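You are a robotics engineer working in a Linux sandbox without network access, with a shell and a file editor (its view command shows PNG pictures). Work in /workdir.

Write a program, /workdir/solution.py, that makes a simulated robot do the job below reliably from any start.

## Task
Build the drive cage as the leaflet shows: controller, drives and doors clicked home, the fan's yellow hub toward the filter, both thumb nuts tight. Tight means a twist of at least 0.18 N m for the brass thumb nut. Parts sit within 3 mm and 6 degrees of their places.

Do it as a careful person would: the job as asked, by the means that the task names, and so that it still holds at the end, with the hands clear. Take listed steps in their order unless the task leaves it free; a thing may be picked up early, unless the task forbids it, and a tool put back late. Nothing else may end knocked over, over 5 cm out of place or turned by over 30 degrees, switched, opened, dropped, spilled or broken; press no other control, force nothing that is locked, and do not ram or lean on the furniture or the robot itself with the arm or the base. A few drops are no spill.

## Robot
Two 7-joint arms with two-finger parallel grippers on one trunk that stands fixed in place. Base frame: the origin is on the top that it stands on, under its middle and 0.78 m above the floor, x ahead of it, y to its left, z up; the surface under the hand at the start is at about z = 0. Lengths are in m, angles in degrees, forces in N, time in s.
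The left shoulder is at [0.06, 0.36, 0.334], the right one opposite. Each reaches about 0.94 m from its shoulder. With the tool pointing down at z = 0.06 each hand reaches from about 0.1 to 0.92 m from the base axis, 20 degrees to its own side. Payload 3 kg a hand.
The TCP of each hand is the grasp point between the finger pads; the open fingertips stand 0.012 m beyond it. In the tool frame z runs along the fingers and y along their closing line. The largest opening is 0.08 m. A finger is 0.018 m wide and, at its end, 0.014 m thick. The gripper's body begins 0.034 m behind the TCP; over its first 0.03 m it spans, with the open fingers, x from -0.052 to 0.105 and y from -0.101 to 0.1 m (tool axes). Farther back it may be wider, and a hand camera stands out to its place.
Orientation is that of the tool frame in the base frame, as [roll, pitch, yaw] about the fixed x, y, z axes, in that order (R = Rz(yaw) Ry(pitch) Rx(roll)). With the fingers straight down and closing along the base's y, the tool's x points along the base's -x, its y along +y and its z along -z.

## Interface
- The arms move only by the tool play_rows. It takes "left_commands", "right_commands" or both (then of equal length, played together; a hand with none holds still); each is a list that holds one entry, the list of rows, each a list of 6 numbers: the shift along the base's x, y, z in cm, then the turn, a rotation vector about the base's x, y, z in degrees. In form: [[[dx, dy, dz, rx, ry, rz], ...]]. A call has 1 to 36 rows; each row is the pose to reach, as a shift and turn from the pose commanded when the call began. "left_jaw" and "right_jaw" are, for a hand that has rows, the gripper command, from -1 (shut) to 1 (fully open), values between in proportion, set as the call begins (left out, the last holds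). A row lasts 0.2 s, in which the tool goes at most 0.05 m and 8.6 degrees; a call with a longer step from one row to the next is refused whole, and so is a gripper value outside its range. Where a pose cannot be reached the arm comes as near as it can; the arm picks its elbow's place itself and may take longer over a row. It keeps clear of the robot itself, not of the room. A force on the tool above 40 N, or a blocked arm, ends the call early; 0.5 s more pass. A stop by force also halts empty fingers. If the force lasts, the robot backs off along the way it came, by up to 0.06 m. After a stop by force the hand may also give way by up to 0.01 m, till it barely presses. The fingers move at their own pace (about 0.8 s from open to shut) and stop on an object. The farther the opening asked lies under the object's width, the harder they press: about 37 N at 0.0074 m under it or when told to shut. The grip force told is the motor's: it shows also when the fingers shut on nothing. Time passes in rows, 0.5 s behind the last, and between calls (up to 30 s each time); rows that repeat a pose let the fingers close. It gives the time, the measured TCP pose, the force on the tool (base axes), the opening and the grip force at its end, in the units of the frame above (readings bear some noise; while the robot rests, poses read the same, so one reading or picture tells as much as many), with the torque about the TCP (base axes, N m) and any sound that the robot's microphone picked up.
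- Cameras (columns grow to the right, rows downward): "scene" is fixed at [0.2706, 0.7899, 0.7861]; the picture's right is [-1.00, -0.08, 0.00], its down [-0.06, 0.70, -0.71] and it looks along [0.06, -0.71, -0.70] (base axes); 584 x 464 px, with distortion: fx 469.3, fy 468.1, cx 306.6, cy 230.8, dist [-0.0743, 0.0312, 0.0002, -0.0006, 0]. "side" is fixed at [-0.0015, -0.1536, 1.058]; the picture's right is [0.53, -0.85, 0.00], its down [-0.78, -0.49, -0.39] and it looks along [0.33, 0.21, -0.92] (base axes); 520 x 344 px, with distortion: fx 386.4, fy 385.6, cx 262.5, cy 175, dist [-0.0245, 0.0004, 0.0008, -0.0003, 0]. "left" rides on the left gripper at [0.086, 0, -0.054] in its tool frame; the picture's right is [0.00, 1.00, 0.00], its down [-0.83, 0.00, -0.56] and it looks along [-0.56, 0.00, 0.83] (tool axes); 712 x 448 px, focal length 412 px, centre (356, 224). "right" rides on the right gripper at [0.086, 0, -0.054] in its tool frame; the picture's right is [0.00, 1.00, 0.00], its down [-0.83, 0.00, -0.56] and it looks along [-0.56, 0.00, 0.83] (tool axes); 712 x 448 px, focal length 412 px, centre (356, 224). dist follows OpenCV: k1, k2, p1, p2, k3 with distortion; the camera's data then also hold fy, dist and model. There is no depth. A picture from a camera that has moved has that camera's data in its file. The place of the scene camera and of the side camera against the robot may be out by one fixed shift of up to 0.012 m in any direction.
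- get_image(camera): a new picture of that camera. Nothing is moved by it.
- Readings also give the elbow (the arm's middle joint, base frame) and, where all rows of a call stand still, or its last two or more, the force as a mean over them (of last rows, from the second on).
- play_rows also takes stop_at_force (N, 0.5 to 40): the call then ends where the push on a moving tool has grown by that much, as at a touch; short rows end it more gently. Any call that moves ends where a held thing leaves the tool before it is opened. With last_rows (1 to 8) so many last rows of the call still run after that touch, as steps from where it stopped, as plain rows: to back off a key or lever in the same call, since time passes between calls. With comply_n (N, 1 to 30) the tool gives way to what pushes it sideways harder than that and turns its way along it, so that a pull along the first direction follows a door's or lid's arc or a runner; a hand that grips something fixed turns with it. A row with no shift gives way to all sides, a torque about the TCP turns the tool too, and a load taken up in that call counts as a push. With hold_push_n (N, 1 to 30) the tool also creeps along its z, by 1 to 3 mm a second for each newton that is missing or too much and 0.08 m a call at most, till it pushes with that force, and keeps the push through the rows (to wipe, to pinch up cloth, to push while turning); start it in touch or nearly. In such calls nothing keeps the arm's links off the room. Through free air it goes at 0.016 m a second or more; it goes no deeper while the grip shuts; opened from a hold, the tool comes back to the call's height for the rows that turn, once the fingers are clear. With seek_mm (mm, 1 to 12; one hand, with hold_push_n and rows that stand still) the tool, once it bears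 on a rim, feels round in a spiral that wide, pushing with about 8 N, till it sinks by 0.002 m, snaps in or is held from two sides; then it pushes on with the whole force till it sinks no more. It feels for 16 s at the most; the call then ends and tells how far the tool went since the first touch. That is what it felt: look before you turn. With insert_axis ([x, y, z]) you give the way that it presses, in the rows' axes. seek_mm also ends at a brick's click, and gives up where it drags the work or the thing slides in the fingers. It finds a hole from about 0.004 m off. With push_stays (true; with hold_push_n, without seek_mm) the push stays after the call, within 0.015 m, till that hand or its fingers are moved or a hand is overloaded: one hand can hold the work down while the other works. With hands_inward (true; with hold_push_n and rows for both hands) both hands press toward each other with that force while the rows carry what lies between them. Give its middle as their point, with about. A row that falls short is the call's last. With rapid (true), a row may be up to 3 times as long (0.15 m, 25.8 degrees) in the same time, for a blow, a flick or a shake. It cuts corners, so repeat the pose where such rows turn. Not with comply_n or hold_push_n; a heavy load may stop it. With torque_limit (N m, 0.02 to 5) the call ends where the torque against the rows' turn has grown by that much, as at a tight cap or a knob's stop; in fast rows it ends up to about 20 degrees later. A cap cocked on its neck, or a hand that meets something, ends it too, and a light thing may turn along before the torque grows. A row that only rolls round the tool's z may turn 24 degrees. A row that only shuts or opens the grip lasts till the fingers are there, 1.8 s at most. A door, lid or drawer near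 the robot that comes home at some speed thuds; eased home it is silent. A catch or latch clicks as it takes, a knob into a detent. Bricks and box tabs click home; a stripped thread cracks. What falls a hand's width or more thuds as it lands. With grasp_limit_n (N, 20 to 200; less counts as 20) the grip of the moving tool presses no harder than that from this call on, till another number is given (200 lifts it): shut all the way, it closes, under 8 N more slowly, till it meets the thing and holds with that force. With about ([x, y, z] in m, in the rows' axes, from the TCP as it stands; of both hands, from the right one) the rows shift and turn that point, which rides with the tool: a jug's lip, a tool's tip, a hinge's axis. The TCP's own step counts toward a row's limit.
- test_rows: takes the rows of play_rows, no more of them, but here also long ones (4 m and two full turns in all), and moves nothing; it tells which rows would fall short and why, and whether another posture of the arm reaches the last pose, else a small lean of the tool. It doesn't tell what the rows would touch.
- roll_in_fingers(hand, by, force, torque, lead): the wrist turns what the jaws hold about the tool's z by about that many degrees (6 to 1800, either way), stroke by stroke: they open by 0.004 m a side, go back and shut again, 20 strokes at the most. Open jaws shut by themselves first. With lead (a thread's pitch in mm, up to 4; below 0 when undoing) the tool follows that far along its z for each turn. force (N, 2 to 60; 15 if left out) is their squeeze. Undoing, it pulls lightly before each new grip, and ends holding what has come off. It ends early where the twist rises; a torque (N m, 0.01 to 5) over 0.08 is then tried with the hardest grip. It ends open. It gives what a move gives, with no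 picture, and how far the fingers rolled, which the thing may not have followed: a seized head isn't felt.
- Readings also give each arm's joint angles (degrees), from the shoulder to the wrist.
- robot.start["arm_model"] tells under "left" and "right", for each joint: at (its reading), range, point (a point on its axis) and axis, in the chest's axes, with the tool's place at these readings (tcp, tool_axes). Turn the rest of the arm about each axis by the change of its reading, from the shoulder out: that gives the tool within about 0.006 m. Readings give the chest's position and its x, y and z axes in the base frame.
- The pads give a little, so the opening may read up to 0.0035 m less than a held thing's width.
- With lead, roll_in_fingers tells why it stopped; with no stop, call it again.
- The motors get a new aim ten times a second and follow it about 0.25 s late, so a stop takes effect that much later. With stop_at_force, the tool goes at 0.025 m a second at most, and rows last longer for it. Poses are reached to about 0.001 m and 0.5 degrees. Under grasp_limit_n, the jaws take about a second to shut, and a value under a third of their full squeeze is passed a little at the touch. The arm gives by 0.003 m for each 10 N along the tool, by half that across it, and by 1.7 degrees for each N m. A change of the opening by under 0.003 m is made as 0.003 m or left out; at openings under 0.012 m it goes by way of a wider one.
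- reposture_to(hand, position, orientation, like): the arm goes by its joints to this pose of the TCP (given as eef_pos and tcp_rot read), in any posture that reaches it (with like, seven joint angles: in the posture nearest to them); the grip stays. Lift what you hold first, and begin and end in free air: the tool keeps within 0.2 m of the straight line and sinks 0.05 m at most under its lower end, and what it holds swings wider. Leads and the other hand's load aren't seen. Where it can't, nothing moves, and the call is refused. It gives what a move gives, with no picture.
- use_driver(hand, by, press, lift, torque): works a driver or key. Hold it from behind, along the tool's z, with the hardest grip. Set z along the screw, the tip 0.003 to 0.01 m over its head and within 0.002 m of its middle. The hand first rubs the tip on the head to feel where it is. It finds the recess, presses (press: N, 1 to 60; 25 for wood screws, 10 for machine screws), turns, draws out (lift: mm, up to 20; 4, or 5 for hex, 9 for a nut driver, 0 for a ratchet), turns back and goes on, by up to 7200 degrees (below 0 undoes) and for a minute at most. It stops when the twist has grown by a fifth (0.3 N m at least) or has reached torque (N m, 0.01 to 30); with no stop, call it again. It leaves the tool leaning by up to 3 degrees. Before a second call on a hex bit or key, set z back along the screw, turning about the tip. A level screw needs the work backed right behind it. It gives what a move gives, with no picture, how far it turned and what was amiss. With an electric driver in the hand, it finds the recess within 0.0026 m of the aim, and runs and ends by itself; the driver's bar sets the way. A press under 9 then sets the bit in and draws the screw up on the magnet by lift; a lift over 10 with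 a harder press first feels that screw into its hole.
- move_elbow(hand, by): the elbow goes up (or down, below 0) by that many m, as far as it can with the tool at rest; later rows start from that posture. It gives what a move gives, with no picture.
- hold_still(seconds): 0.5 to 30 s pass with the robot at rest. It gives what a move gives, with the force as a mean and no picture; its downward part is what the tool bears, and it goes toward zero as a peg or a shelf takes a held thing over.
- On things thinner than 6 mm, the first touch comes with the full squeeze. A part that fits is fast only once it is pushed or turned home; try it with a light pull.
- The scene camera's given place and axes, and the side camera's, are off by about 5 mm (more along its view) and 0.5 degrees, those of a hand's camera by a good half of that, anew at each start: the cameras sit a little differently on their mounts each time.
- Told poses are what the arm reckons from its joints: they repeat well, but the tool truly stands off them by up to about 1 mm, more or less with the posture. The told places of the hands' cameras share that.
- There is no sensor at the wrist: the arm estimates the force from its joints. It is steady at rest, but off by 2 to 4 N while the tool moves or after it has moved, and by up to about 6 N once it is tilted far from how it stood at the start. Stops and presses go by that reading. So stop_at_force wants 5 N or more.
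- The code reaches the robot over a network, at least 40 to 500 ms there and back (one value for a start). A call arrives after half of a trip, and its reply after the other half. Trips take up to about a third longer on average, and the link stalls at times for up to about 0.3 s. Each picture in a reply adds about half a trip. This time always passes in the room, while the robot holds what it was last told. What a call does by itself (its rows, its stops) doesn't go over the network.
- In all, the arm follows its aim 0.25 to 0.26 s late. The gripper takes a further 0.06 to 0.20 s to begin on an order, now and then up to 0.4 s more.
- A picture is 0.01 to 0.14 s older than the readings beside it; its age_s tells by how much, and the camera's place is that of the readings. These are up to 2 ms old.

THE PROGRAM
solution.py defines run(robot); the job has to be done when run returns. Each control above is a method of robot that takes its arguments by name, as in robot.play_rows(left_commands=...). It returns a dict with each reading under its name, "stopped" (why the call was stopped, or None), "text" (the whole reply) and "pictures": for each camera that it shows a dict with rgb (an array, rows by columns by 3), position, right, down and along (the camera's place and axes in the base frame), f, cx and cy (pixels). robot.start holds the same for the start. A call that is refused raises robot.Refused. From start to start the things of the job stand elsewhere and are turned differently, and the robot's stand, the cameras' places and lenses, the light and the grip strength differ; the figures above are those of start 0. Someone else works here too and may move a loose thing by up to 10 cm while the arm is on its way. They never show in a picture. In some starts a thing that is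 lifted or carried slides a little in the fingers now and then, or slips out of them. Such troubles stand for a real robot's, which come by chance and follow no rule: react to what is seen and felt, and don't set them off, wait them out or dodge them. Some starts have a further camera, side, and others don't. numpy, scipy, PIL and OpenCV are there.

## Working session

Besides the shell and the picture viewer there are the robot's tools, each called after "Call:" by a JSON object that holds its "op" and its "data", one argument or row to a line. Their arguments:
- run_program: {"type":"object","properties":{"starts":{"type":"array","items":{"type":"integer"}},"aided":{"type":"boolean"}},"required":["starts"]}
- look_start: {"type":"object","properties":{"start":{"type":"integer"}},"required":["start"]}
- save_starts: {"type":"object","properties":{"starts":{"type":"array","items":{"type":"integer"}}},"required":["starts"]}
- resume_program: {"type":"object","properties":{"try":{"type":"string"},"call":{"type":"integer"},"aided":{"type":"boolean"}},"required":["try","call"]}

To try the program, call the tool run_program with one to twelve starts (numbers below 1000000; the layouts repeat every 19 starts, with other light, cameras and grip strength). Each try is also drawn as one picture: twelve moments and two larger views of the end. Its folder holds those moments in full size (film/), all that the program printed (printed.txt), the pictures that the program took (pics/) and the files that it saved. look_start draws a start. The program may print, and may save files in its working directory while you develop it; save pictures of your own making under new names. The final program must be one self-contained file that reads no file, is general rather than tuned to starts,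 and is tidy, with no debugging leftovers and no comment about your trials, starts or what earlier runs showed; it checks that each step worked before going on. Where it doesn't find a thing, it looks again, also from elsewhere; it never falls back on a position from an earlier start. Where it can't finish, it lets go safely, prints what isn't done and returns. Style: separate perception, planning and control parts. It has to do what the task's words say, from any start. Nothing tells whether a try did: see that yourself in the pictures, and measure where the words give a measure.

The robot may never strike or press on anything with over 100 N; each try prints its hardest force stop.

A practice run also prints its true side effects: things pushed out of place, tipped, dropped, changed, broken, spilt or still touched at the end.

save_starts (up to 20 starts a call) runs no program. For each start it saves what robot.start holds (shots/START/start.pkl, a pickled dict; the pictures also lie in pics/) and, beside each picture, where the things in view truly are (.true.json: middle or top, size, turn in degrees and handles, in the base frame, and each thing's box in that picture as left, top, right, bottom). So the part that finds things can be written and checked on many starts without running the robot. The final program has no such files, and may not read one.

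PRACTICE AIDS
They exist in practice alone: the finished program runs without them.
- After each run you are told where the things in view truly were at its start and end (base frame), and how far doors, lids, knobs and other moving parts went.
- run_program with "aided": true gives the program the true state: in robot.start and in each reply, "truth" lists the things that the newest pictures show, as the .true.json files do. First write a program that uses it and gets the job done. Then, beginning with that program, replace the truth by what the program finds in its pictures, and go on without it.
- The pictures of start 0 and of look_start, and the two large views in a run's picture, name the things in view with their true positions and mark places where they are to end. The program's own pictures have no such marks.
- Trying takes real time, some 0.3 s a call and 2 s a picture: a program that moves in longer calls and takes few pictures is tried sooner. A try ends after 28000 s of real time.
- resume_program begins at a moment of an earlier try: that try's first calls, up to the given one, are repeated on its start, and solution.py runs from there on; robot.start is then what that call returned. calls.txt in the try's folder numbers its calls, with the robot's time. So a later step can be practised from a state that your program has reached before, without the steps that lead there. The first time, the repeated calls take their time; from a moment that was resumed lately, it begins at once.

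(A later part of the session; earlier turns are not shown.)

```bash
cd /workdir; cat src/c_edges.py src/d_search.py
```

```text
# ======================================================================================
# Perception
# ======================================================================================

def table_colour(rgb):
    """The raw colour of the grey that fills most of a picture."""
    pixels = np.asarray(rgb, float)[::4, ::4].reshape(-1, 3)
    level = pixels.mean(1)
    neutral = pixels[(np.ptp(pixels, axis=1) < 0.3 * level) & (level > 0.6 * np.median(level))]
    return np.median(neutral if len(neutral) > 200 else pixels, axis=0)


class Picture:
    """A hand camera's picture, with the pose and opening of the hand that took it. `hands` are the bodies
    (shape, pose) of both hands at that time, and `robot` the corners of all boxes of the robot that hide the view."""

    def __init__(self, data, hand, tool, gap, hands=(), robot=()):
        self.hand, self.tool, self.gap, self.hands, self.robot = hand, tool, gap, list(hands), list(robot)
        self.focal, self.centre = data["f"], np.array([data["cx"], data["cy"]]) - 0.5
        self.rgb = cv2.GaussianBlur(np.asarray(data["rgb"], np.float32), (0, 0), 0.6)
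        self.size = np.array(self.rgb.shape[1::-1])

    def balance(self, grey):
        """Makes `grey`, the table's colour in this camera, show as TABLE_GREY, and evens out the arms' shadows."""
        rgb = self.rgb * np.float32(TABLE_GREY / grey)
        small = cv2.resize(rgb, None, fx=1 / 8, fy=1 / 8, interpolation=cv2.INTER_AREA)
        level = small.mean(2)
        plain = ((np.ptp(small, axis=2) < 0.12 * level) & (level > 55) & (level < 165)).astype(np.float32)
        light, share = (cv2.GaussianBlur(w, (0, 0), 5) + 0.05 for w in (plain * level / TABLE_GREY, plain))
        self.rgb = rgb / cv2.resize(light / share, rgb.shape[1::-1])[..., None]

    def project(self, points):
        """Pixels of points in the camera's frame."""
        return self.focal * points[..., :2] / np.maximum(points[..., 2:], 1e-4) + self.centre

    def rays(self, pixels):
        flat = (np.asarray(pixels, float) - self.centre) / self.focal
        return unit(np.concatenate([flat, np.ones(flat.shape[:-1] + (1,))], -1))

    def shows(self, pixels, border=0):
        return np.all((pixels >= border) & (pixels <= self.size - 1 - border), axis=-1)


class Sight:
    """A picture with its camera's pose, the way up and the other bodies (shape, pose), all in one frame."""

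    def __init__(self, picture, camera, others=(), up=(0.0, 0.0, 1.0)):
        self.picture, self.camera, self.others, self.up = picture, camera, list(others), np.array(up)

    def render(self, bodies, pixels):
        """Distance, body, solid and expected colour at each pixel; what hits no body shows the table."""
        rays = self.picture.rays(pixels) @ self.camera[:3, :3].T
        depth, body, solid = np.full(len(rays), np.inf), np.full(len(rays), -1), np.full(len(rays), -1)
        colour = np.full((len(rays), 3), TABLE_GREY)
        for index, (shape, pose) in enumerate(bodies):
            origin, local = carry(inverse(pose), self.camera[:3, 3]), rays @ pose[:3, :3]
            to_centre = shape.centre - origin
            near = np.flatnonzero(to_centre @ to_centre - np.maximum(local @ to_centre, 0) ** 2 <= shape.radius ** 2)
            if not len(near):
                continue
            distance, which, normal = shape.cast(origin, local[near])
            hit = distance < depth[near]
            upward = normal[hit] @ (self.up @ pose[:3, :3])
            palette = np.array([COLOURS[s.colour] for s in shape.solids], float)
            colour[near[hit]] = palette[which[hit]] * (0.5 + 0.5 * np.clip(upward, -0.2, 1))[:, None]
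            depth[near[hit]], body[near[hit]], solid[near[hit]] = distance[hit], index, which[hit]
        return depth, body, solid, colour


class Outline:
    """The edges of a shape that should show in a sight, each with the step in colour to look for."""

    LEAST_STEP = 26.0

    def __init__(self, shape, pose, sight):
        self.sight = sight
        picture, to_camera = sight.picture, inverse(sight.camera) @ pose
        eye = inverse(to_camera)[:3, 3]
        view = unit(shape.points - eye)
        facing_a, facing_b = (np.sum(side * view, 1) < 0 for side in (shape.side_a, shape.side_b))
        outward = unit(np.cross(shape.tangents, view))
        outward *= np.sign(np.sum(outward * (shape.side_a + shape.side_b), 1))[:, None]
        rounding = shape.bevels[:, None] * (outward - shape.side_a - shape.side_b)
        contour = facing_a != facing_b
        points = shape.points + np.where(contour[:, None], rounding, 0)
        local = carry(to_camera, points)
        ids = np.flatnonzero((contour | (facing_a & facing_b & (shape.bevels < 0.4 * MM))) & (local[:, 2] > 0.02)
                             & (np.abs(np.sum(view * shape.tangents, 1)) < 0.97)
                             & picture.shows(picture.project(local), 4))
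        sharp = carry(to_camera, shape.points[ids])
        pixels = picture.project(sharp)
        along = unit(picture.project(sharp + 1e-4 * shape.tangents[ids] @ to_camera[:3, :3].T) - pixels)
        across = along[:, ::-1] * [1, -1]
        depth, body, solid, colour = (
            a.reshape((4, len(ids)) + a.shape[1:]) for a in sight.render(
                [(shape, pose)] + sight.others, np.vstack([pixels + k * across for k in (-1.6, -0.05, 0.05, 1.6)])))
        distance = np.linalg.norm(sharp, axis=1)
        own = (body == 0) & (solid == shape.owners[ids]) & (np.abs(depth - distance) < 2 * MM)
        hidden = ((body != 0) & (depth < distance - 2 * MM)).any(0)
        step = colour[3] - colour[0]
        strength = np.linalg.norm(step, axis=1)
        keep = (own[1] | own[2]) & ~hidden & (strength > self.LEAST_STEP) & (
            np.sum((colour[2] - colour[1]) * step, 1) > 0.5 * strength ** 2)
        self.ids, self.points, self.across = ids[keep], points[ids[keep]], across[keep]
        self.direction, self.strength = unit(step[keep]).astype(np.float32), strength[keep]
        self.colours = np.array([s.colour for s in shape.solids])[shape.owners[self.ids]]
        edges = shape.owners[self.ids] * 10000 + shape.faces[self.ids] @ [100, 1]
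        _, edge, counts = np.unique(edges, return_inverse=True, return_counts=True)
        self.share = 1 / np.maximum(1, counts[edge] / 4)  # points of one edge share its errors
        self.found = self.weight = None

    def pixels(self, pose):
        return self.sight.picture.project(carry(inverse(self.sight.camera) @ pose, self.points))

    def search(self, pose, radius):
        """Finds each edge point in the picture, within `radius` pixels across the edge."""
        pixels = self.pixels(pose)
        self.found, self.weight = pixels, np.zeros(len(pixels))
        if not len(pixels):
            return
        offsets = np.arange(-radius - 1.5, radius + 1.51, 0.5)
        line = pixels[:, None] + offsets[:, None] * self.across[:, None]
        profile = 0
        for k in (-1.5, 0, 1.5):
            at = (line + k * self.across[:, None, ::-1] * [1, -1]).astype(np.float32)
            profile = profile + cv2.remap(self.sight.picture.rgb, at[..., 0], at[..., 1], cv2.INTER_CUBIC,
                                          borderMode=cv2.BORDER_REPLICATE) / 3
        level = np.einsum("nsc,nc->ns", profile, self.direction)
        slope = level[:, 4:] - level[:, :-4]
        left, middle, right = slope[:, :-2], slope[:, 1:-1], slope[:, 2:]
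        places = offsets[3:-3]
        merit = np.minimum(middle / self.strength[:, None], 0.6) * np.exp(-0.5 * (places / radius) ** 2)
        merit[(middle < left) | (middle <= right) | (middle < 7)] = 0
        rows, best = np.arange(len(pixels)), merit.argmax(1)
        a, b, c = left[rows, best], middle[rows, best], right[rows, best]
        offset = places[best] + 0.25 * np.clip((c - a) / np.maximum(2 * b - a - c, 1e-6), -1, 1)
        self.found = pixels + offset[:, None] * self.across
        self.weight = np.where(merit[rows, best] > 0, np.clip(b / 30, 0, 1) ** 2, 0)

    def misses(self, pose):
        return np.sum((self.found - self.pixels(pose)) * self.across, 1)

    def equations(self, pose, scale):
        """Misses in pixels, their robust weights, the points, and how a shift of a point changes its miss."""
        world, camera = carry(pose, self.points), self.sight.camera
        local = carry(inverse(camera), world)
        depth = np.maximum(local[:, 2:], 1e-3)
        pull = np.c_[self.across, -np.sum(self.across * local[:, :2], 1) / depth[:, 0]] * self.sight.picture.focal / depth
        miss = self.misses(pose)
        weight = self.weight * self.share / (1 + (miss / scale) ** 2) ** 2 / max(0.5, scale / 2) ** 2
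        return miss, weight, world, pull @ camera[:3, :3].T

    def matched(self, pose, within=1.2):
        return (self.weight > 0) & (np.abs(self.misses(pose)) < within)


class Fit:
    """A fitted pose, the number of edge points that the pictures bear out, and their share: each colour counts."""

    def __init__(self, pose, outlines):
        self.pose, self.outlines = pose, outlines
        matched = np.concatenate([o.matched(pose) for o in outlines])
        colours = np.concatenate([o.colours for o in outlines])
        weights = np.minimum(1, np.concatenate([o.strength for o in outlines]) / 80) ** 2
        totals = np.array([(weights * (colours == c)).sum() for c in np.unique(colours)])
        shares = np.array([(weights * matched * (colours == c)).sum() for c in np.unique(colours)]) / totals
        self.count = int(matched.sum())
        self.support = float(np.average(shares, weights=np.sqrt(totals))) if len(totals) else 0.0


def fit_pose(shape, pose, sights, slack, radii=(6, 3, 2), axes=np.eye(3)):
    """Fits a pose to the sights' edges. `slack` is how far it may be off: three shifts in mm and three turns
    in degrees, along `axes`."""
    prior, both = pose, np.kron(np.eye(2), axes)
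    stiffness = both @ np.diag(1 / np.r_[np.array(slack[:3]) * MM, np.radians(slack[3:])] ** 2) @ both.T
    outlines = []
    for radius in radii:
        outlines = [Outline(shape, pose, sight) for sight in sights]
        for outline in outlines:
            outline.search(pose, radius)
        for scale in (radius, radius / 2, radius / 2, radius / 2.5):
            information = stiffness.copy()
            drive = stiffness @ np.r_[prior[:3, 3] - pose[:3, 3], rotation_vector(prior[:3, :3] @ pose[:3, :3].T)]
            for outline in outlines:
                miss, weight, world, pull = outline.equations(pose, scale)
                rows = np.c_[pull, np.cross(world - pose[:3, 3], pull)]
                information += rows.T @ (rows * weight[:, None])
                drive += rows.T @ (miss * weight)
            step = np.linalg.solve(information, drive)
            pose = frame(pose[:3, 3] + step[:3], twist(step)[:3, :3] @ pose[:3, :3])
    return Fit(pose, outlines)


def fit_mount(mount, told, fingers, sights=(), cage=np.eye(4), radii=(5, 3, 2, 2)):
    """Fits where a camera sits on its hand, from a picture of the fingers and from sights of the cage.
    Returns the mount and the cage's pose."""
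    stiffness = np.diag(1 / np.r_[[4 * MM] * 3, np.radians([0.4] * 3), [0.1, 0.1, 1.0 * MM],
                                  np.radians([0.15, 0.15, 30])] ** 2)
    level = shift(*cage[:2, 3]) @ turn("z", heading(cage))
    for radius in radii:
        own = Outline(fingers_shape(fingers.gap), np.eye(4), Sight(fingers, mount, up=(0, 0, -1)))
        views = [Outline(CAGE, cage, Sight(s.picture, s.picture.tool @ mount, s.others)) for s in sights]
        for outline in [own] + views:
            outline.search(np.eye(4) if outline is own else cage, radius)
        for scale in (radius, radius / 2, radius / 2, radius / 2.5):
            information = stiffness.copy()
            drive = stiffness @ np.concatenate([
                np.r_[a[:3, 3] - b[:3, 3], rotation_vector(a[:3, :3] @ b[:3, :3].T)]
                for a, b in ((told, mount), (level, cage))])
            for outline in [own] + views:
                on_cage = outline is not own
                tool = outline.sight.picture.tool if on_cage else np.eye(4)
                outline.sight.camera = tool @ mount
                miss, weight, world, pull = outline.equations(cage if on_cage else np.eye(4), scale)
                lever = np.cross(world - outline.sight.camera[:3, 3], pull)
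                rows = np.c_[-pull @ tool[:3, :3], -lever @ tool[:3, :3],
                             on_cage * np.c_[pull, np.cross(world - cage[:3, 3], pull)]]
                weight = weight * (0.03 if on_cage else 1.0)  # the arm's own errors enter the cage's views
                information += rows.T @ (rows * weight[:, None])
                drive += rows.T @ (miss * weight)
            step = np.linalg.solve(information, drive)
            mount, cage = (frame(T[:3, 3] + s[:3], twist(s)[:3, :3] @ T[:3, :3])
                           for T, s in ((mount, step[:6]), (cage, step[6:])))
    return mount, cage


# --- Searching the table. Each colour of the shapes belongs to a tint that can be told apart in a picture.

TINTS = ("black", "dark", "green", "red", "gold", "white", "blue", "orange", "cream", "paper", "table")
TINT_OF = {"black": "black", "slate": "dark", "green": "green", "red": "red", "yellow": "gold",
           "brass": "gold", "white": "white", "blue": "blue", "orange": "orange", "tan": "cream", "paper": "paper"}


def ramp(values, low, high):
    return np.clip((values - low) / (high - low), 0, 1)


def tint_maps(rgb):
    """For each pixel and tint, how well they agree: 0 to 255."""
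    hue, saturation, value = cv2.split(cv2.cvtColor(np.maximum(rgb, 1), cv2.COLOR_RGB2HSV))

    def band(centre, half, least_saturation, least_value):
        return (ramp(np.abs((hue - centre + 180) % 360 - 180), half + 6, half) * ramp(value, least_value - 12, least_value)
                * ramp(saturation, 0.6 * least_saturation, least_saturation))

    maps = {"green": band(132, 24, 0.4, 48), "red": band(0, 9, 0.42, 45), "gold": band(48, 12, 0.42, 55),
            "blue": band(216, 9, 0.52, 60), "orange": band(21, 8, 0.55, 70),
            "white": ramp(value, 125, 160) * ramp(saturation, 0.35, 0.22),
            "cream": np.maximum(band(32, 18, 0.1, 80), ramp(value, 145, 170)) * ramp(saturation, 0.45, 0.35),
            "table": ramp(saturation, 0.16, 0.08) * ramp(value, 45, 65)}
    dull = 1 - np.max([maps[t] for t in ("green", "red", "gold", "blue")], 0)
    maps["black"], maps["dark"] = dull * ramp(value, 72, 52), dull * ramp(value, 90, 70)
    maps["paper"] = ndimage.grey_closing(ndimage.grey_opening(maps["cream"], 3), 61)  # the drawings are filled in
    return np.stack([(255 * maps[t]).astype(np.uint8) for t in TINTS], -1)


class Scan:
    """A sight in the base frame prepared for searching: its tints, and how far it sees past known things.
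    What is dark beyond the table's extent is the floor."""

    def __init__(self, sight, extent):
        self.sight, picture = sight, sight.picture
        self.to_camera = inverse(sight.camera)
        self.maps = tint_maps(picture.rgb)
        rays = picture.rays(np.stack(np.meshgrid(*map(np.arange, picture.size)), -1)[::4, ::4]) @ sight.camera[:3, :3].T
        ground = sight.camera[:2, 3] + rays[..., :2] * sight.camera[2, 3] / np.maximum(-rays[..., 2:], 1e-3)
        on_table = np.all(np.abs(ground - np.mean(extent, 1)) < np.ptp(extent, axis=1) / 2 + 0.01, -1).astype(np.uint8)
        for tint in ("black", "dark"):
            self.maps[..., TINTS.index(tint)] *= cv2.resize(on_table, picture.size, interpolation=cv2.INTER_NEAREST)
        hidden = np.zeros(picture.rgb.shape[:2], np.uint8)
        for corners in picture.robot:
            local = carry(self.to_camera, corners)
            if local[:, 2].min() > 0.005:
                cv2.fillConvexPoly(hidden, cv2.convexHull(picture.project(local).astype(np.int32)), 1)
        self.reach = np.where(cv2.dilate(hidden, np.ones((11, 11), np.uint8)) > 0, 0, 9).astype(np.float16)

    def explain(self, shape, pose):
        """Takes a known body into account: nothing is looked for in it or behind it."""
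        picture = self.sight.picture
        corners = picture.project(carry(self.to_camera @ pose, shape.corners))
        low, high = (np.clip(c, 0, picture.size).astype(int) for c in (corners.min(0) - 4, corners.max(0) + 4))
        if (high - low).min() < 4:
            return
        pixels = np.stack(np.meshgrid(np.arange(low[0], high[0], 2), np.arange(low[1], high[1], 2)), -1)
        depth = self.sight.render([(shape, pose)], pixels.reshape(-1, 2))[0].reshape(pixels.shape[:2])
        depth = cv2.erode(np.minimum(depth - 8 * MM, 9).astype(np.float32), np.ones((3, 3), np.uint8))
        patch = self.reach[low[1]:high[1], low[0]:high[0]]
        patch[:] = np.minimum(patch, depth.repeat(2, 0).repeat(2, 1)[:patch.shape[0], :patch.shape[1]])

    def tint(self, at, index):
        """How well the pixels at some rows and columns agree with a tint: 0 to 1."""
        return self.maps[(*at, index)] / 255

    def read(self, points):
        """The rows and columns of points in the picture, and whether it shows them."""
        picture, local = self.sight.picture, carry(self.to_camera, points)
        pixels = picture.project(local)
        column, row = np.moveaxis(np.rint(np.clip(pixels, 0, picture.size - 1)).astype(int), -1, 0)
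        seen = picture.shows(pixels) & (local[..., 2] > 0.03) & (np.linalg.norm(local, axis=-1) < self.reach[row, column])
        return (row, column), seen


class Stance:
    """One way in which a part can rest, with sample points of how it then looks from each direction.
    Its pose is given by x, y, the height of what it stands on, and its heading."""

    STEP, SIDE, SAMPLES = 0.22, 9, 30

    def __init__(self, kind, rotation, mark_mm, mark_tint, yaws=360):
        self.kind, self.shape, self.yaws = kind, SHAPES[kind], yaws
        heights = carry(rotation, self.shape.corners)[:, 2]
        self.pose, self.top = shift(z=-heights.min()) @ rotation, np.ptp(heights)
        self.tilt = tilt_of(rotation)
        self.steady = self.tilt > 0 or kind in ("fan", "bar", "nut")  # the others topple easily when upright
        self.mark, self.mark_tint = carry(self.pose, np.array(mark_mm) * MM), TINTS.index(mark_tint)
        self.solid_tints = np.array([TINTS.index(TINT_OF[s.colour]) if s.colour in TINT_OF else -1
                                     for s in self.shape.solids] + [-1])
        self.groups = [t for t in np.unique(self.solid_tints) if t >= 0] + [-1]  # the last group lies outside
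        count = (self.SIDE ** 2, len(self.groups) * self.SAMPLES)
        self.points, self.tints, self.weights = np.zeros(count + (3,)), np.zeros(count, int), np.zeros(count)
        self.ready = np.zeros(count[0], bool)

    def placed(self, x, y, z, yaw):
        return shift(x, y, z) @ turn("z", yaw) @ self.pose

    def sample(self, key):
        """Samples each tint of the part, and the surroundings, as they show from one direction."""
        flat = (np.array(divmod(key, self.SIDE)) - self.SIDE // 2) * self.STEP
        toward = unit(np.r_[flat, np.sqrt(max(0.1, 1 - flat @ flat))])
        centre, corners = carry(self.pose, self.shape.centre), carry(self.pose, self.shape.corners)
        u = unit(np.cross([0, 1, 0], toward))
        v, pitch = np.cross(toward, u), max(0.8 * MM, self.shape.radius / 70)
        a, b = np.meshgrid(*[np.arange(w.min() - 7 * pitch, w.max() + 7 * pitch, pitch)
                             for w in ((corners - centre) @ u, (corners - centre) @ v)])
        eye = centre + toward
        rays = unit(centre + a[..., None] * u + b[..., None] * v - eye)
        depth, which, normal = self.shape.cast(carry(inverse(self.pose), eye), rays.reshape(-1, 3) @ self.pose[:3, :3])
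        depth, which, upward = (w.reshape(a.shape) for w in (depth, which, normal @ self.pose[2, :3]))
        away, nearest = ndimage.distance_transform_edt(which < 0, return_indices=True)
        points, tints = eye + rays * depth[tuple(nearest)][..., None], self.solid_tints[which[tuple(nearest)]]
        exposed = np.exp((points[..., 2] - self.top) / (0.03 if self.top < 0.2 else 1.0))  # low points may be hidden
        exposed *= np.where(which < 0, 1, 0.1 + 0.9 * np.clip(upward, 0, 1))  # and sides lie in the shade
        for g, tint in enumerate(self.groups):
            inside = (which >= 0) & (tints == tint)
            where = inside if tint >= 0 else (away > 2) & (away < 6) & (tints >= 0)
            area = np.cumsum(exposed[where]) * pitch ** 2
            if len(area):
                picks = np.searchsorted(area, (np.arange(self.SAMPLES) * 0.618 + 0.3) % 1 * area[-1])
                part = slice(g * self.SAMPLES, (g + 1) * self.SAMPLES)
                self.points[key, part], self.tints[key, part] = points[where][picks], tints[where][picks]
                self.weights[key, part] = min(1.0, area[-1] / (60 * MM ** 2))
        self.ready[key] = True

    def scores(self, places, scans):
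        """How well the scans bear out the part at each place (rows of x, y, z, yaw): 0 to 1."""
        spin = np.exp(1j * np.radians(places[:, 3]))
        shape = (len(places), len(self.groups))
        agreed, weighed, framed = np.zeros(shape), np.zeros(shape), np.zeros(shape)
        for scan in scans:
            middle = places[:, :3] + [0, 0, self.top / 2]
            near = np.flatnonzero(scan.sight.picture.shows(scan.sight.picture.project(carry(scan.to_camera, middle)),
                                                           -self.shape.radius * 1200))
            toward = unit(scan.sight.camera[:3, 3] - middle[near])
            flat = (toward[:, 0] + 1j * toward[:, 1]) / spin[near] / self.STEP
            row, column = (np.clip(np.rint(w) + self.SIDE // 2, 0, self.SIDE - 1).astype(int) for w in (flat.real, flat.imag))
            keys = row * self.SIDE + column
            for key in np.unique(keys[~self.ready[keys]]):
                self.sample(key)
            points = self.points[keys]
            turned = (points[..., 0] + 1j * points[..., 1]) * spin[near, None]
            at, seen = scan.read(np.stack([turned.real, turned.imag, points[..., 2]], -1) + places[near, None, :3])
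            values, table = scan.tint(at, self.tints[keys]), scan.tint(at, TINTS.index("table"))
            values[:, -self.SAMPLES:] = ((1 - values) * (0.4 + 0.6 * table))[:, -self.SAMPLES:]
            seen &= (scan.reach[at] > 8) | (self.tints[keys] != TINTS.index("dark"))  # that may be what lies behind
            weights = (seen * self.weights[keys]).reshape(len(near), len(self.groups), self.SAMPLES)
            agreed[near] += (values.reshape(weights.shape) * weights).mean(2)
            weighed[near] += weights.mean(2)
            framed[near] += ((seen | (scan.reach[at] > 0) & (scan.reach[at] < 8)) * self.weights[keys]).reshape(weights.shape).mean(2)
        counts, open_share = np.minimum(1, weighed / 0.25), weighed.sum(1) / np.maximum(framed.sum(1), 1e-3)
        needed = [self.groups.index(self.mark_tint), -1]
        counts[:, needed], weighed[:, needed] = 1.5, np.maximum(weighed[:, needed], 0.5)
        fits = np.log(0.05 + 0.95 * agreed / np.maximum(weighed, 1e-3))
        plainly_seen = np.sqrt(np.minimum(1, 2 * open_share)) if TINTS[self.mark_tint] == "dark" else 1
        return np.exp((counts * fits).sum(1) / counts.sum(1)) * plainly_seen

    def seeds(self, scans, region, base, occupied):
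        """Free points in the region (x and y ranges) where the scans show the part's mark at its height."""
        spacing = 0.004 if self.shape.radius < 0.2 else 0.02
        x, y = np.meshgrid(*[np.arange(low, high, spacing) for low, high in region])
        points = np.stack([x, y, np.full(x.shape, self.mark[2] + base)], -1)
        share, views = np.zeros(x.shape), np.zeros(x.shape)
        for scan in scans:
            at, seen = scan.read(points)
            seen &= (scan.reach[at] > 8) | (TINTS[self.mark_tint] != "dark")
            share, views = share + seen * scan.tint(at, self.mark_tint), views + seen
        share = cv2.GaussianBlur(share / np.maximum(views, 1), (0, 0), 0.7)
        merit = share - 0.9 * cv2.GaussianBlur(share, (0, 0), 6)
        ridges = merit >= np.minimum(ndimage.maximum_filter(merit, (1, 3)), ndimage.maximum_filter(merit, (3, 1)))
        points = points[ridges & (share > 0.2)][np.argsort(-merit[ridges & (share > 0.2)])[:3000]]
        return points[Boxes.dots(points).clearances(occupied, far=0.002) > -2 * MM][:500]

    def search(self, scans, region, base, occupied, count):
        """The best places in the region, each as (score, pose)."""
        marks = self.seeds(scans, region, base, occupied)
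        yaws = np.arange(0, self.yaws, 12.0 if self.shape.radius < 0.1 else 5.0)
        back = np.exp(1j * np.radians(yaws)) * (self.mark[0] + 1j * self.mark[1])
        places = np.stack(np.broadcast_arrays(marks[:, :1] - back.real, marks[:, 1:2] - back.imag, base, yaws), -1)
        places = places.reshape(-1, 4)
        scores = np.concatenate([self.scores(places[i:i + 1500], scans) for i in range(0, len(places), 1500)] or [[]])
        likely = np.argsort(-scores)[:2000]
        if len(likely):
            gaps = HULLS[self.kind].at([self.placed(*place) for place in places[likely]]).clearances(occupied, far=0.0)
            places, scores = places[likely], scores[likely] * (gaps.reshape(len(likely), -1).min(1) > -6 * MM)
        found, random = [], np.random.default_rng(0)
        while len(found) < count and scores.max(initial=0) > 0.2:
            best = places[scores.argmax()]
            scores[(np.linalg.norm(places[:, :2] - best[:2], axis=1) < 0.012 + self.shape.radius / 10)
                   & (np.abs((places[:, 3] - best[3] + self.yaws / 2) % self.yaws - self.yaws / 2) < 40)] = 0
            size, stride = 1.0, max(3 * MM, self.shape.radius / 15)
            while size > 0.15:
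                trials = best + size * random.normal(size=(50, 4)) * [stride, stride, 2 * MM * (self.top < 0.04), 4]
                trials[0], trials[:, 2] = best, np.clip(trials[:, 2], 0, 0.02)
                merits = self.scores(trials, scans)
                best, size = trials[merits.argmax()], size * (1.0 if merits.max() > merits[0] + 0.01 else 0.6)
            found.append((merits.max(), self.placed(*best)))
        return found


def lying(kind, mark_mm, mark_tint, tilts, yaws=360):
    return [Stance(kind, turn("y", tilt), mark_mm, mark_tint, yaws) for tilt in tilts]


STANCES = {
    "cage": lying("cage", (-76, -33, 127), "red", (0,)),
    "leaflet": lying("leaflet", (180, -80, 25), "paper", (0,)),
    "controller": lying("controller", (-3.2, 27, 50), "red", (0, 90, -90)),
    "drive": lying("drive", (0, -22, 49), "green", (0, 90, -90)),
    "fan": lying("fan", (0, 0, 33), "dark", (0, 90, -90)),
    "filter": lying("filter", (0, -16, 61), "white", (0, 90, -90)),
    "door": lying("door", (0, -18, 8), "blue", (90, -90, 35, -35, 115, -115, 0)),
    "bar": lying("bar", (0, 0, 4), "orange", (0,), yaws=180),
    "nut": lying("nut", (8, 0, 5), "gold", (0,), yaws=12),
}
```

```bash
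cd /workdir; cat src/e_scene.py src/e_view.py
```

```text
# --- What is known of the table.

def hull_boxes(kind):
    """The room that a thing takes up."""
    if kind == "cage":
        walls = [wall for s in (-1, 1) for wall in ((pm(106), (30.8 * s, 40.2 * s), (0, RIM)),
                                                    ((93 * s, 106 * s), pm(40), (0, RIM)))]
        return Boxes.spanning((pm(106), pm(40.2), (0, 100)), (pm(124), pm(52), (0, 13)), *walls, *[
            span for x, y in STUDS for span in (((x - 6.5, x + 6.5), (y - 9, y + 9), (RIM, POST_TOP)),
                                                ((x - 3, x + 3), (y - 3, y + 3), (RIM, STUD_TOP)))])
    if kind == "leaflet":
        return (Boxes.spanning((pm(212), (-30, 4), (0, 303))).at(shift(y=-0.093) @ turn("x", -28.4) @ turn("z", 180))
                + Boxes.spanning((pm(212), (-40, 100), (0, 90)), (pm(212), (20, 100), (90, 200))))
    return Boxes.around(SHAPES[kind])


HULLS = {kind: hull_boxes(kind) for kind in SHAPES}
MAST = Boxes.spanning((pm(52), pm(52), (0, 52)), ((-85, 80), pm(28), (48, 95)), (pm(25), pm(25), (95, 900)))


LEAST_MERIT = 0.16


class Thing:
    """Something on the table. `place` is set once it sits in the cage."""

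    def __init__(self, kind, pose, merit=1.0):
        self.kind, self.shape, self.pose, self.merit, self.place = kind, SHAPES[kind], pose, merit, None
        self.facing_known = self.tight = False
        self.tries, self.doubts = [], 0  # the grasps that failed on it, and the troubles since it was picked

    def boxes(self):
        return HULLS[self.kind].at(self.pose)


def refine(kind, pose, sights, radii=(6, 3, 2)):
    """Fits the pose of something that rests on the table."""
    if kind in ("cage", "leaflet") or kind.endswith("rest"):
        return fit_pose(SHAPES[kind], pose, sights, (15, 15, 0.3, 0.1, 0.1, 5), radii=(3 * radii[0], 2 * radii[0]) + radii
                        if kind != "cage" else radii)
    lean = 2.5 if kind in ("door", "nut") else 1
    return fit_pose(SHAPES[kind], pose, sights, (6, 6, 3, lean, lean, 6), radii=radii)


def table_extent(scans, middle, limits):
    """The x and y ranges of the table around a point of it: as far as the scans show its grey."""
    axes = [np.arange(low, high, 0.005) for low, high in limits]
    x, y = np.meshgrid(*axes, indexing="ij")
    grey, gold, known = np.zeros(x.shape), np.zeros(x.shape), np.zeros(x.shape, bool)
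    for scan in scans:
        at, seen = scan.read(np.stack([x, y, np.zeros(x.shape)], -1))
        grey = np.maximum(grey, seen * scan.tint(at, TINTS.index("table")))
        gold, known = np.maximum(gold, seen * scan.tint(at, TINTS.index("gold"))), known | seen
    extent = []
    for axis, band in ((0, np.abs(y - middle[1]) < 0.4), (1, np.abs(x - middle[0]) < 0.25)):
        count = (known & band).sum(1 - axis)
        fence = (axis == 1) & ((gold * band).sum(1 - axis) > 0.18 * count)
        off = (count > 20) & (((grey * band).sum(1 - axis) < 0.35 * count) | fence)
        edges, (low, high) = axes[axis][off], limits[axis]
        extent.append((edges[edges < middle[axis] - 0.2].max(initial=low) + 0.025,
                       edges[edges > middle[axis] + 0.2].min(initial=high) - 0.025))
    return extent


def sights_of(point, scans):
    """The sights of the few nearest scans that show a point."""
    showing = [scan.sight for scan in scans if scan.sight.picture.shows(
        scan.sight.picture.project(carry(scan.to_camera, point)), -20)]
    return sorted(showing, key=lambda sight: np.linalg.norm(sight.camera[:3, 3] - point))[:6] or [scans[0].sight]


def find(kind, scans, region, occupied, count=1):
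    """The best matches for a kind of thing in a region, each as (merit, pose). None lies in `occupied` room."""
    base, shape, candidates = 0.0 if kind in ("cage", "leaflet") else 0.008, SHAPES[kind], []
    more = {"fan": 20, "filter": 8}.get(kind, 3)  # these have no telling colour
    for index, stance in enumerate(STANCES[kind]):
        usual = index == 0 or kind == "door"
        candidates += [(score * (1.0 if usual else 0.85), pose)
                       for score, pose in stance.search(scans, region, base, occupied, count + (more if usual else 1))
                       if HULLS[kind].at(pose).clearance(occupied) > -5 * MM]
    fitted, found = [], []
    for score, pose in sorted(candidates, key=lambda c: -c[0])[:4 + more + 5 * count]:
        sights = sights_of(carry(pose, shape.centre), scans)
        fit = refine(kind, pose, sights)
        if 0.3 < fit.support < 0.7 and shape.radius < 0.1:
            fit = max([fit] + [refine(kind, swivelled(pose, yaw), sights) for yaw in (-8, 8)], key=lambda f: f.support)
        fitted.append((score * fit.support * fit.count / (fit.count + 0.12 * len(shape.points)), fit.pose))
    for merit, pose in sorted(fitted, key=lambda c: -c[0]):
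        if len(found) < count and merit > LEAST_MERIT and HULLS[kind].at(pose).clearance(occupied) > -3 * MM:
            found.append((merit, pose))
            occupied = occupied + HULLS[kind].grown(6 if kind == "drive" else 0).at(pose)
    return found


def turned_round(thing):
    """The pose in which a plate has the same outline but faces the other way."""
    return thing.pose @ shift(x=2 * thing.shape.solids[0].centre[0]) @ turn("z", 180)


def colour_evidence(shape, pose, rival, sights):
    """How many pixels speak for a pose by their hue, and how many for its rival."""
    def chroma(rgb):
        level = rgb.mean(1, keepdims=True)
        return (rgb - level) / (level + 8)

    votes = []
    for sight in sights:
        picture = sight.picture
        corners = picture.project(carry(inverse(sight.camera) @ pose, shape.corners))
        low, high = (np.clip(c, 0, picture.size).astype(int) for c in (corners.min(0), corners.max(0)))
        pixels = np.stack(np.meshgrid(np.arange(low[0], high[0], 2), np.arange(low[1], high[1], 2)), -1).reshape(-1, 2)
        (_, body, _, ours), (_, rival_body, _, theirs) = (sight.render([(shape, p)] + sight.others, pixels)
                                                          for p in (pose, rival))
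        ours, theirs, seen = chroma(ours), chroma(theirs), chroma(picture.rgb[pixels[:, 1], pixels[:, 0]])
        telling = (body == 0) & (rival_body == 0) & (np.linalg.norm(ours - theirs, axis=1) > 0.4)
        votes += list(np.sum((seen - 0.4 * (ours + theirs)) * (ours - theirs), 1)[telling] > 0)
    return sum(votes), len(votes) - sum(votes)


class Scene:
    """The things on the table, as far as they have been seen."""

    def __init__(self):
        self.things, self.lost = [], []
        self.extent = ((-0.05, 0.85), (-0.72, 0.75))
        self.surveyed = False

    def of_kind(self, kind):
        return [thing for thing in self.things if thing.kind == kind]

    @property
    def cage(self):
        return self.of_kind("cage")[0]

    def parts(self):
        return [thing for thing in self.things if thing.kind not in ("cage", "leaflet") and not thing.kind.endswith("rest")]

    def occupant(self, place):
        return next((thing for thing in self.things if thing.place is place), None)

    def lose(self, thing):
        self.things.remove(thing)
        self.lost.append(thing)

    def solid_room(self, without=()):
        """The room that no other part can be in."""
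        return sum((t.boxes() for t in self.things if t not in without and not t.kind.endswith("rest")), MAST.grown(-10))

    def boxes(self, without=()):
        """All that an arm must keep clear of. What lies beyond the table's edges is unknown, and so is the
        table itself before it has been surveyed."""
        (_, far), (right, left) = np.array(self.extent) / MM
        right = min(right - 150, -560) if self.surveyed else -560
        room = Boxes.spanning((pm(2000), pm(2000), (-200, -0.6 if self.surveyed else 170)),
                              (pm(2000), (right - 500, right), pm(2000)), (pm(2000), (left + 150, 2000), (0, 200)),
                              ((far + 60, 2000), pm(2000), (0, 500)), ((-2000, -300), pm(2000), pm(2000)))
        if not self.of_kind("leaflet"):
            room = room + Boxes.spanning(((520, 1000), pm(2000), (0, 270)))
        return sum((thing.boxes() for thing in self.things if thing not in without), room + MAST)


class Vision:
    """Keeps the scene up to date from pictures."""

    def __init__(self, scene):
        self.scene = scene
        self.mounts, self.told, self.greys, self.fingers = {}, {}, {}, {}

    def sight(self, picture, without=()):
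        bodies = [(thing.shape, thing.pose) for thing in self.scene.things if thing not in without]
        return Sight(picture, picture.tool @ self.mounts[picture.hand], bodies + picture.hands)

    def scans(self, pictures, without=()):
        scans = [Scan(self.sight(picture, without), self.scene.extent) for picture in pictures]
        for thing in self.scene.things:
            if thing not in without:
                self.explain(scans, thing)
        return scans

    @staticmethod
    def explain(scans, thing):
        if not thing.kind.endswith("rest"):
            for scan in scans:
                scan.explain(thing.shape, thing.pose)

    def learn_camera(self, hand, told, pictures):
        """Takes a camera's colour cast from raw pictures of the table, and its place on the hand from the fingers,
        which alone stay sharp in the mean of the pictures."""
        self.greys[hand] = np.median([table_colour(picture.rgb) for picture in pictures], axis=0)
        for picture in pictures:
            picture.balance(self.greys[hand])
        self.told[hand], self.fingers[hand] = told, copy.copy(pictures[0])
        self.fingers[hand].rgb = np.mean([picture.rgb for picture in pictures], axis=0)
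        self.mounts[hand] = fit_mount(told, told, self.fingers[hand], radii=(26, 18, 10, 6, 3, 2))[0]

    def calibrate(self, pictures):
        """Refines the cameras' places and the cage's from pictures of the cage from different sides."""
        cage, poses = self.scene.cage, []
        for hand in self.mounts:
            sights = [self.sight(picture, [cage]) for picture in pictures if picture.hand == hand]
            self.mounts[hand], pose = fit_mount(self.mounts[hand], self.told[hand], self.fingers[hand], sights, cage.pose,
                                                (6, 4, 3, 2, 2))
            log("mount", hand, inverse(self.told[hand]) @ self.mounts[hand], "cage", pose)  #D
            poses.append(pose)
        cage.pose = blend(*poses, [0.5])[0]

    def discover(self, scans, kind, count, region=None):
        """Adds up to `count` things of a kind to the scene; returns them."""
        found = []
        while len(found) < count:
            matches = find(kind, scans, region or self.scene.extent, self.scene.solid_room(), count - len(found))
            for merit, pose in matches:
                if merit > 0.7 * matches[0][0]:
                    found.append(Thing(kind, pose, merit))
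                    if kind in ("controller", "fan"):
                        self.faces_right_way(found[-1], [scan.sight.picture for scan in scans])
                    self.scene.things.append(found[-1])
                    self.explain(scans, found[-1])
                    for scan in scans:
                        scan.sight.others.append((found[-1].shape, found[-1].pose))
            if not matches:
                break
        return found

    def polish(self, thing, pictures):
        """Fits a thing again once its neighbours are known; its merit becomes how well the pictures bear it out."""
        fit = refine(thing.kind, thing.pose, [self.sight(picture, [thing]) for picture in pictures], (4, 2, 2))
        thing.pose, thing.merit = fit.pose, fit.support * min(1.0, fit.count / (0.4 * len(thing.shape.points)))

    def find_rests(self, pictures):
        """Adds the rests that the parts stand on."""
        for kind, (name, (x, y)) in RESTS.items():
            if self.of_use(kind) and not self.scene.of_kind(name):
                pose, sights = self.scene.of_kind(kind)[0].pose, [self.sight(picture) for picture in pictures]
                fit = max((refine(name, shift(*pose[:2, 3]) @ turn("z", heading(pose) + flip) @ shift(x * MM, y * MM), sights)
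                           for flip in (0, 180)), key=lambda f: f.support)
                if fit.support > 0.4:
                    self.scene.things.append(Thing(name, fit.pose, fit.support))

    def of_use(self, kind):
        return any(thing.place is None for thing in self.scene.of_kind(kind))

    def track(self, thing, pictures):
        """Fits a loose thing anew in close pictures. Returns whether it is still there."""
        sights = [self.sight(picture, [thing]) for picture in pictures]
        fit = refine(thing.kind, thing.pose, sights, (8, 4, 3, 2))
        for dx, dy, yaw in ((0, 0, 0), (4, 0, 0), (-4, 0, 0), (0, 4, 0), (0, -4, 0), (0, 0, 8), (0, 0, -8)):
            if fit.support < 0.7:
                other = refine(thing.kind, shift(dx * MM, dy * MM) @ swivelled(thing.pose, yaw), sights, (14, 8, 4, 3, 2))
                fit = other if other.support > fit.support + 0.08 else fit
        fit = self.seated(thing.kind, fit, sights)
        log("track", thing.kind, fit.support, fit.count, inverse(thing.pose) @ fit.pose)  #D
        if fit.support < 0.55 or fit.count < 25:
            return False
        thing.pose = fit.pose
        return True

    @staticmethod
    def seated(kind, fit, sights):
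        """The fit with the part in exactly one of its stances on the table or a rest, if it nearly is."""
        for stance, base in itertools.product(STANCES[kind], (0.0, 0.008, 0.015)):
            level = fit.pose @ inverse(stance.pose)
            if level[2, 2] > np.cos(np.radians(5)) and abs(fit.pose[2, 3] - stance.pose[2, 3] - base) < 2.5 * MM:
                pose = stance.placed(*fit.pose[:2, 3], base, heading(level))
                exact = fit_pose(SHAPES[kind], pose, sights, (4, 4, 0.15, 0.4, 0.4, 4), (4, 2, 2))
                if exact.support > fit.support - 0.08:
                    return exact
        return fit

    def faces_right_way(self, thing, pictures):
        """Settles which way a plate faces. Returns False where the pictures don't tell."""
        rival = turned_round(thing)
        pro, contra = colour_evidence(thing.shape, thing.pose, rival, [self.sight(p, [thing]) for p in pictures])
        log("facing", thing.kind, pro, contra)  #D
        if max(pro, contra) < 25 + 2.5 * min(pro, contra):
            return False
        if contra > pro:
            thing.pose = rival
        return True

    def anchored(self, picture, without=()):
        """A sight whose camera pose is corrected by where the cage shows in it."""
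        cage = self.scene.cage
        fit = fit_pose(CAGE, cage.pose, [self.sight(picture, [cage])], (0.6, 0.6, 0.6, 0.12, 0.12, 0.12), (4, 2))
        sight = self.sight(picture, without)
        if fit.count > 40:
            sight.camera = cage.pose @ inverse(fit.pose) @ sight.camera
        log(" anchor", picture.hand, fit.support, fit.count, inverse(cage.pose) @ fit.pose)  #D
        return sight

    def rise_in_place(self, thing, pictures):
        """How far over its seat the pictures show a part in its place; None if they don't show it there."""
        sights, best = [self.anchored(picture, [thing]) for picture in pictures], None
        for rise in np.arange(0, thing.place.entry + 0.004, 0.006):
            fit = fit_pose(thing.shape, shift(z=rise) @ thing.pose, sights, (1, 1, 4, 1, 1.5, 1), (8, 4, 2))
            if fit.count > 40 and fit.support > (best.support + 0.03 if best else 0.62):
                best = fit
                if fit.support > 0.8:
                    break
        log(" check", best and (best.support, best.count), best and inverse(thing.pose) @ best.pose)  #D
        return best and best.pose[2, 3] - thing.pose[2, 3]

    @staticmethod
    def held_pose(thing, tool, sights):
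        """The fit of a held part, which may have slid or turned between the pads."""
        axes = tool[:3, :3]
        fit = fit_pose(thing.shape, thing.pose, sights, (1, 0.5, 1, 0.5, 1.2, 0.5), (4, 2, 2), axes)
        guesses = [(0, 0, 0, 10), (0, 0, -4, 6), (0, 0, 4, 6), *itertools.product((0, -8, 8), (0, 8, 16), (0, -12, 12), [20])]
        for rank, (dx, dz, angle, radius) in enumerate(guesses):
            if fit.support > (0.9 if rank < 3 else 0.7):
                break
            guess = tool @ shift(dx * MM, 0, dz * MM) @ turn("y", angle) @ inverse(tool) @ thing.pose
            other = fit_pose(thing.shape, guess, sights, (5, 0.7, 5, 0.8, 8, 0.8), (radius, radius // 2, 3, 2), axes)
            if other.support > fit.support + 0.04 and other.count > 0.5 * fit.count:
                fit = other
        return fit
```

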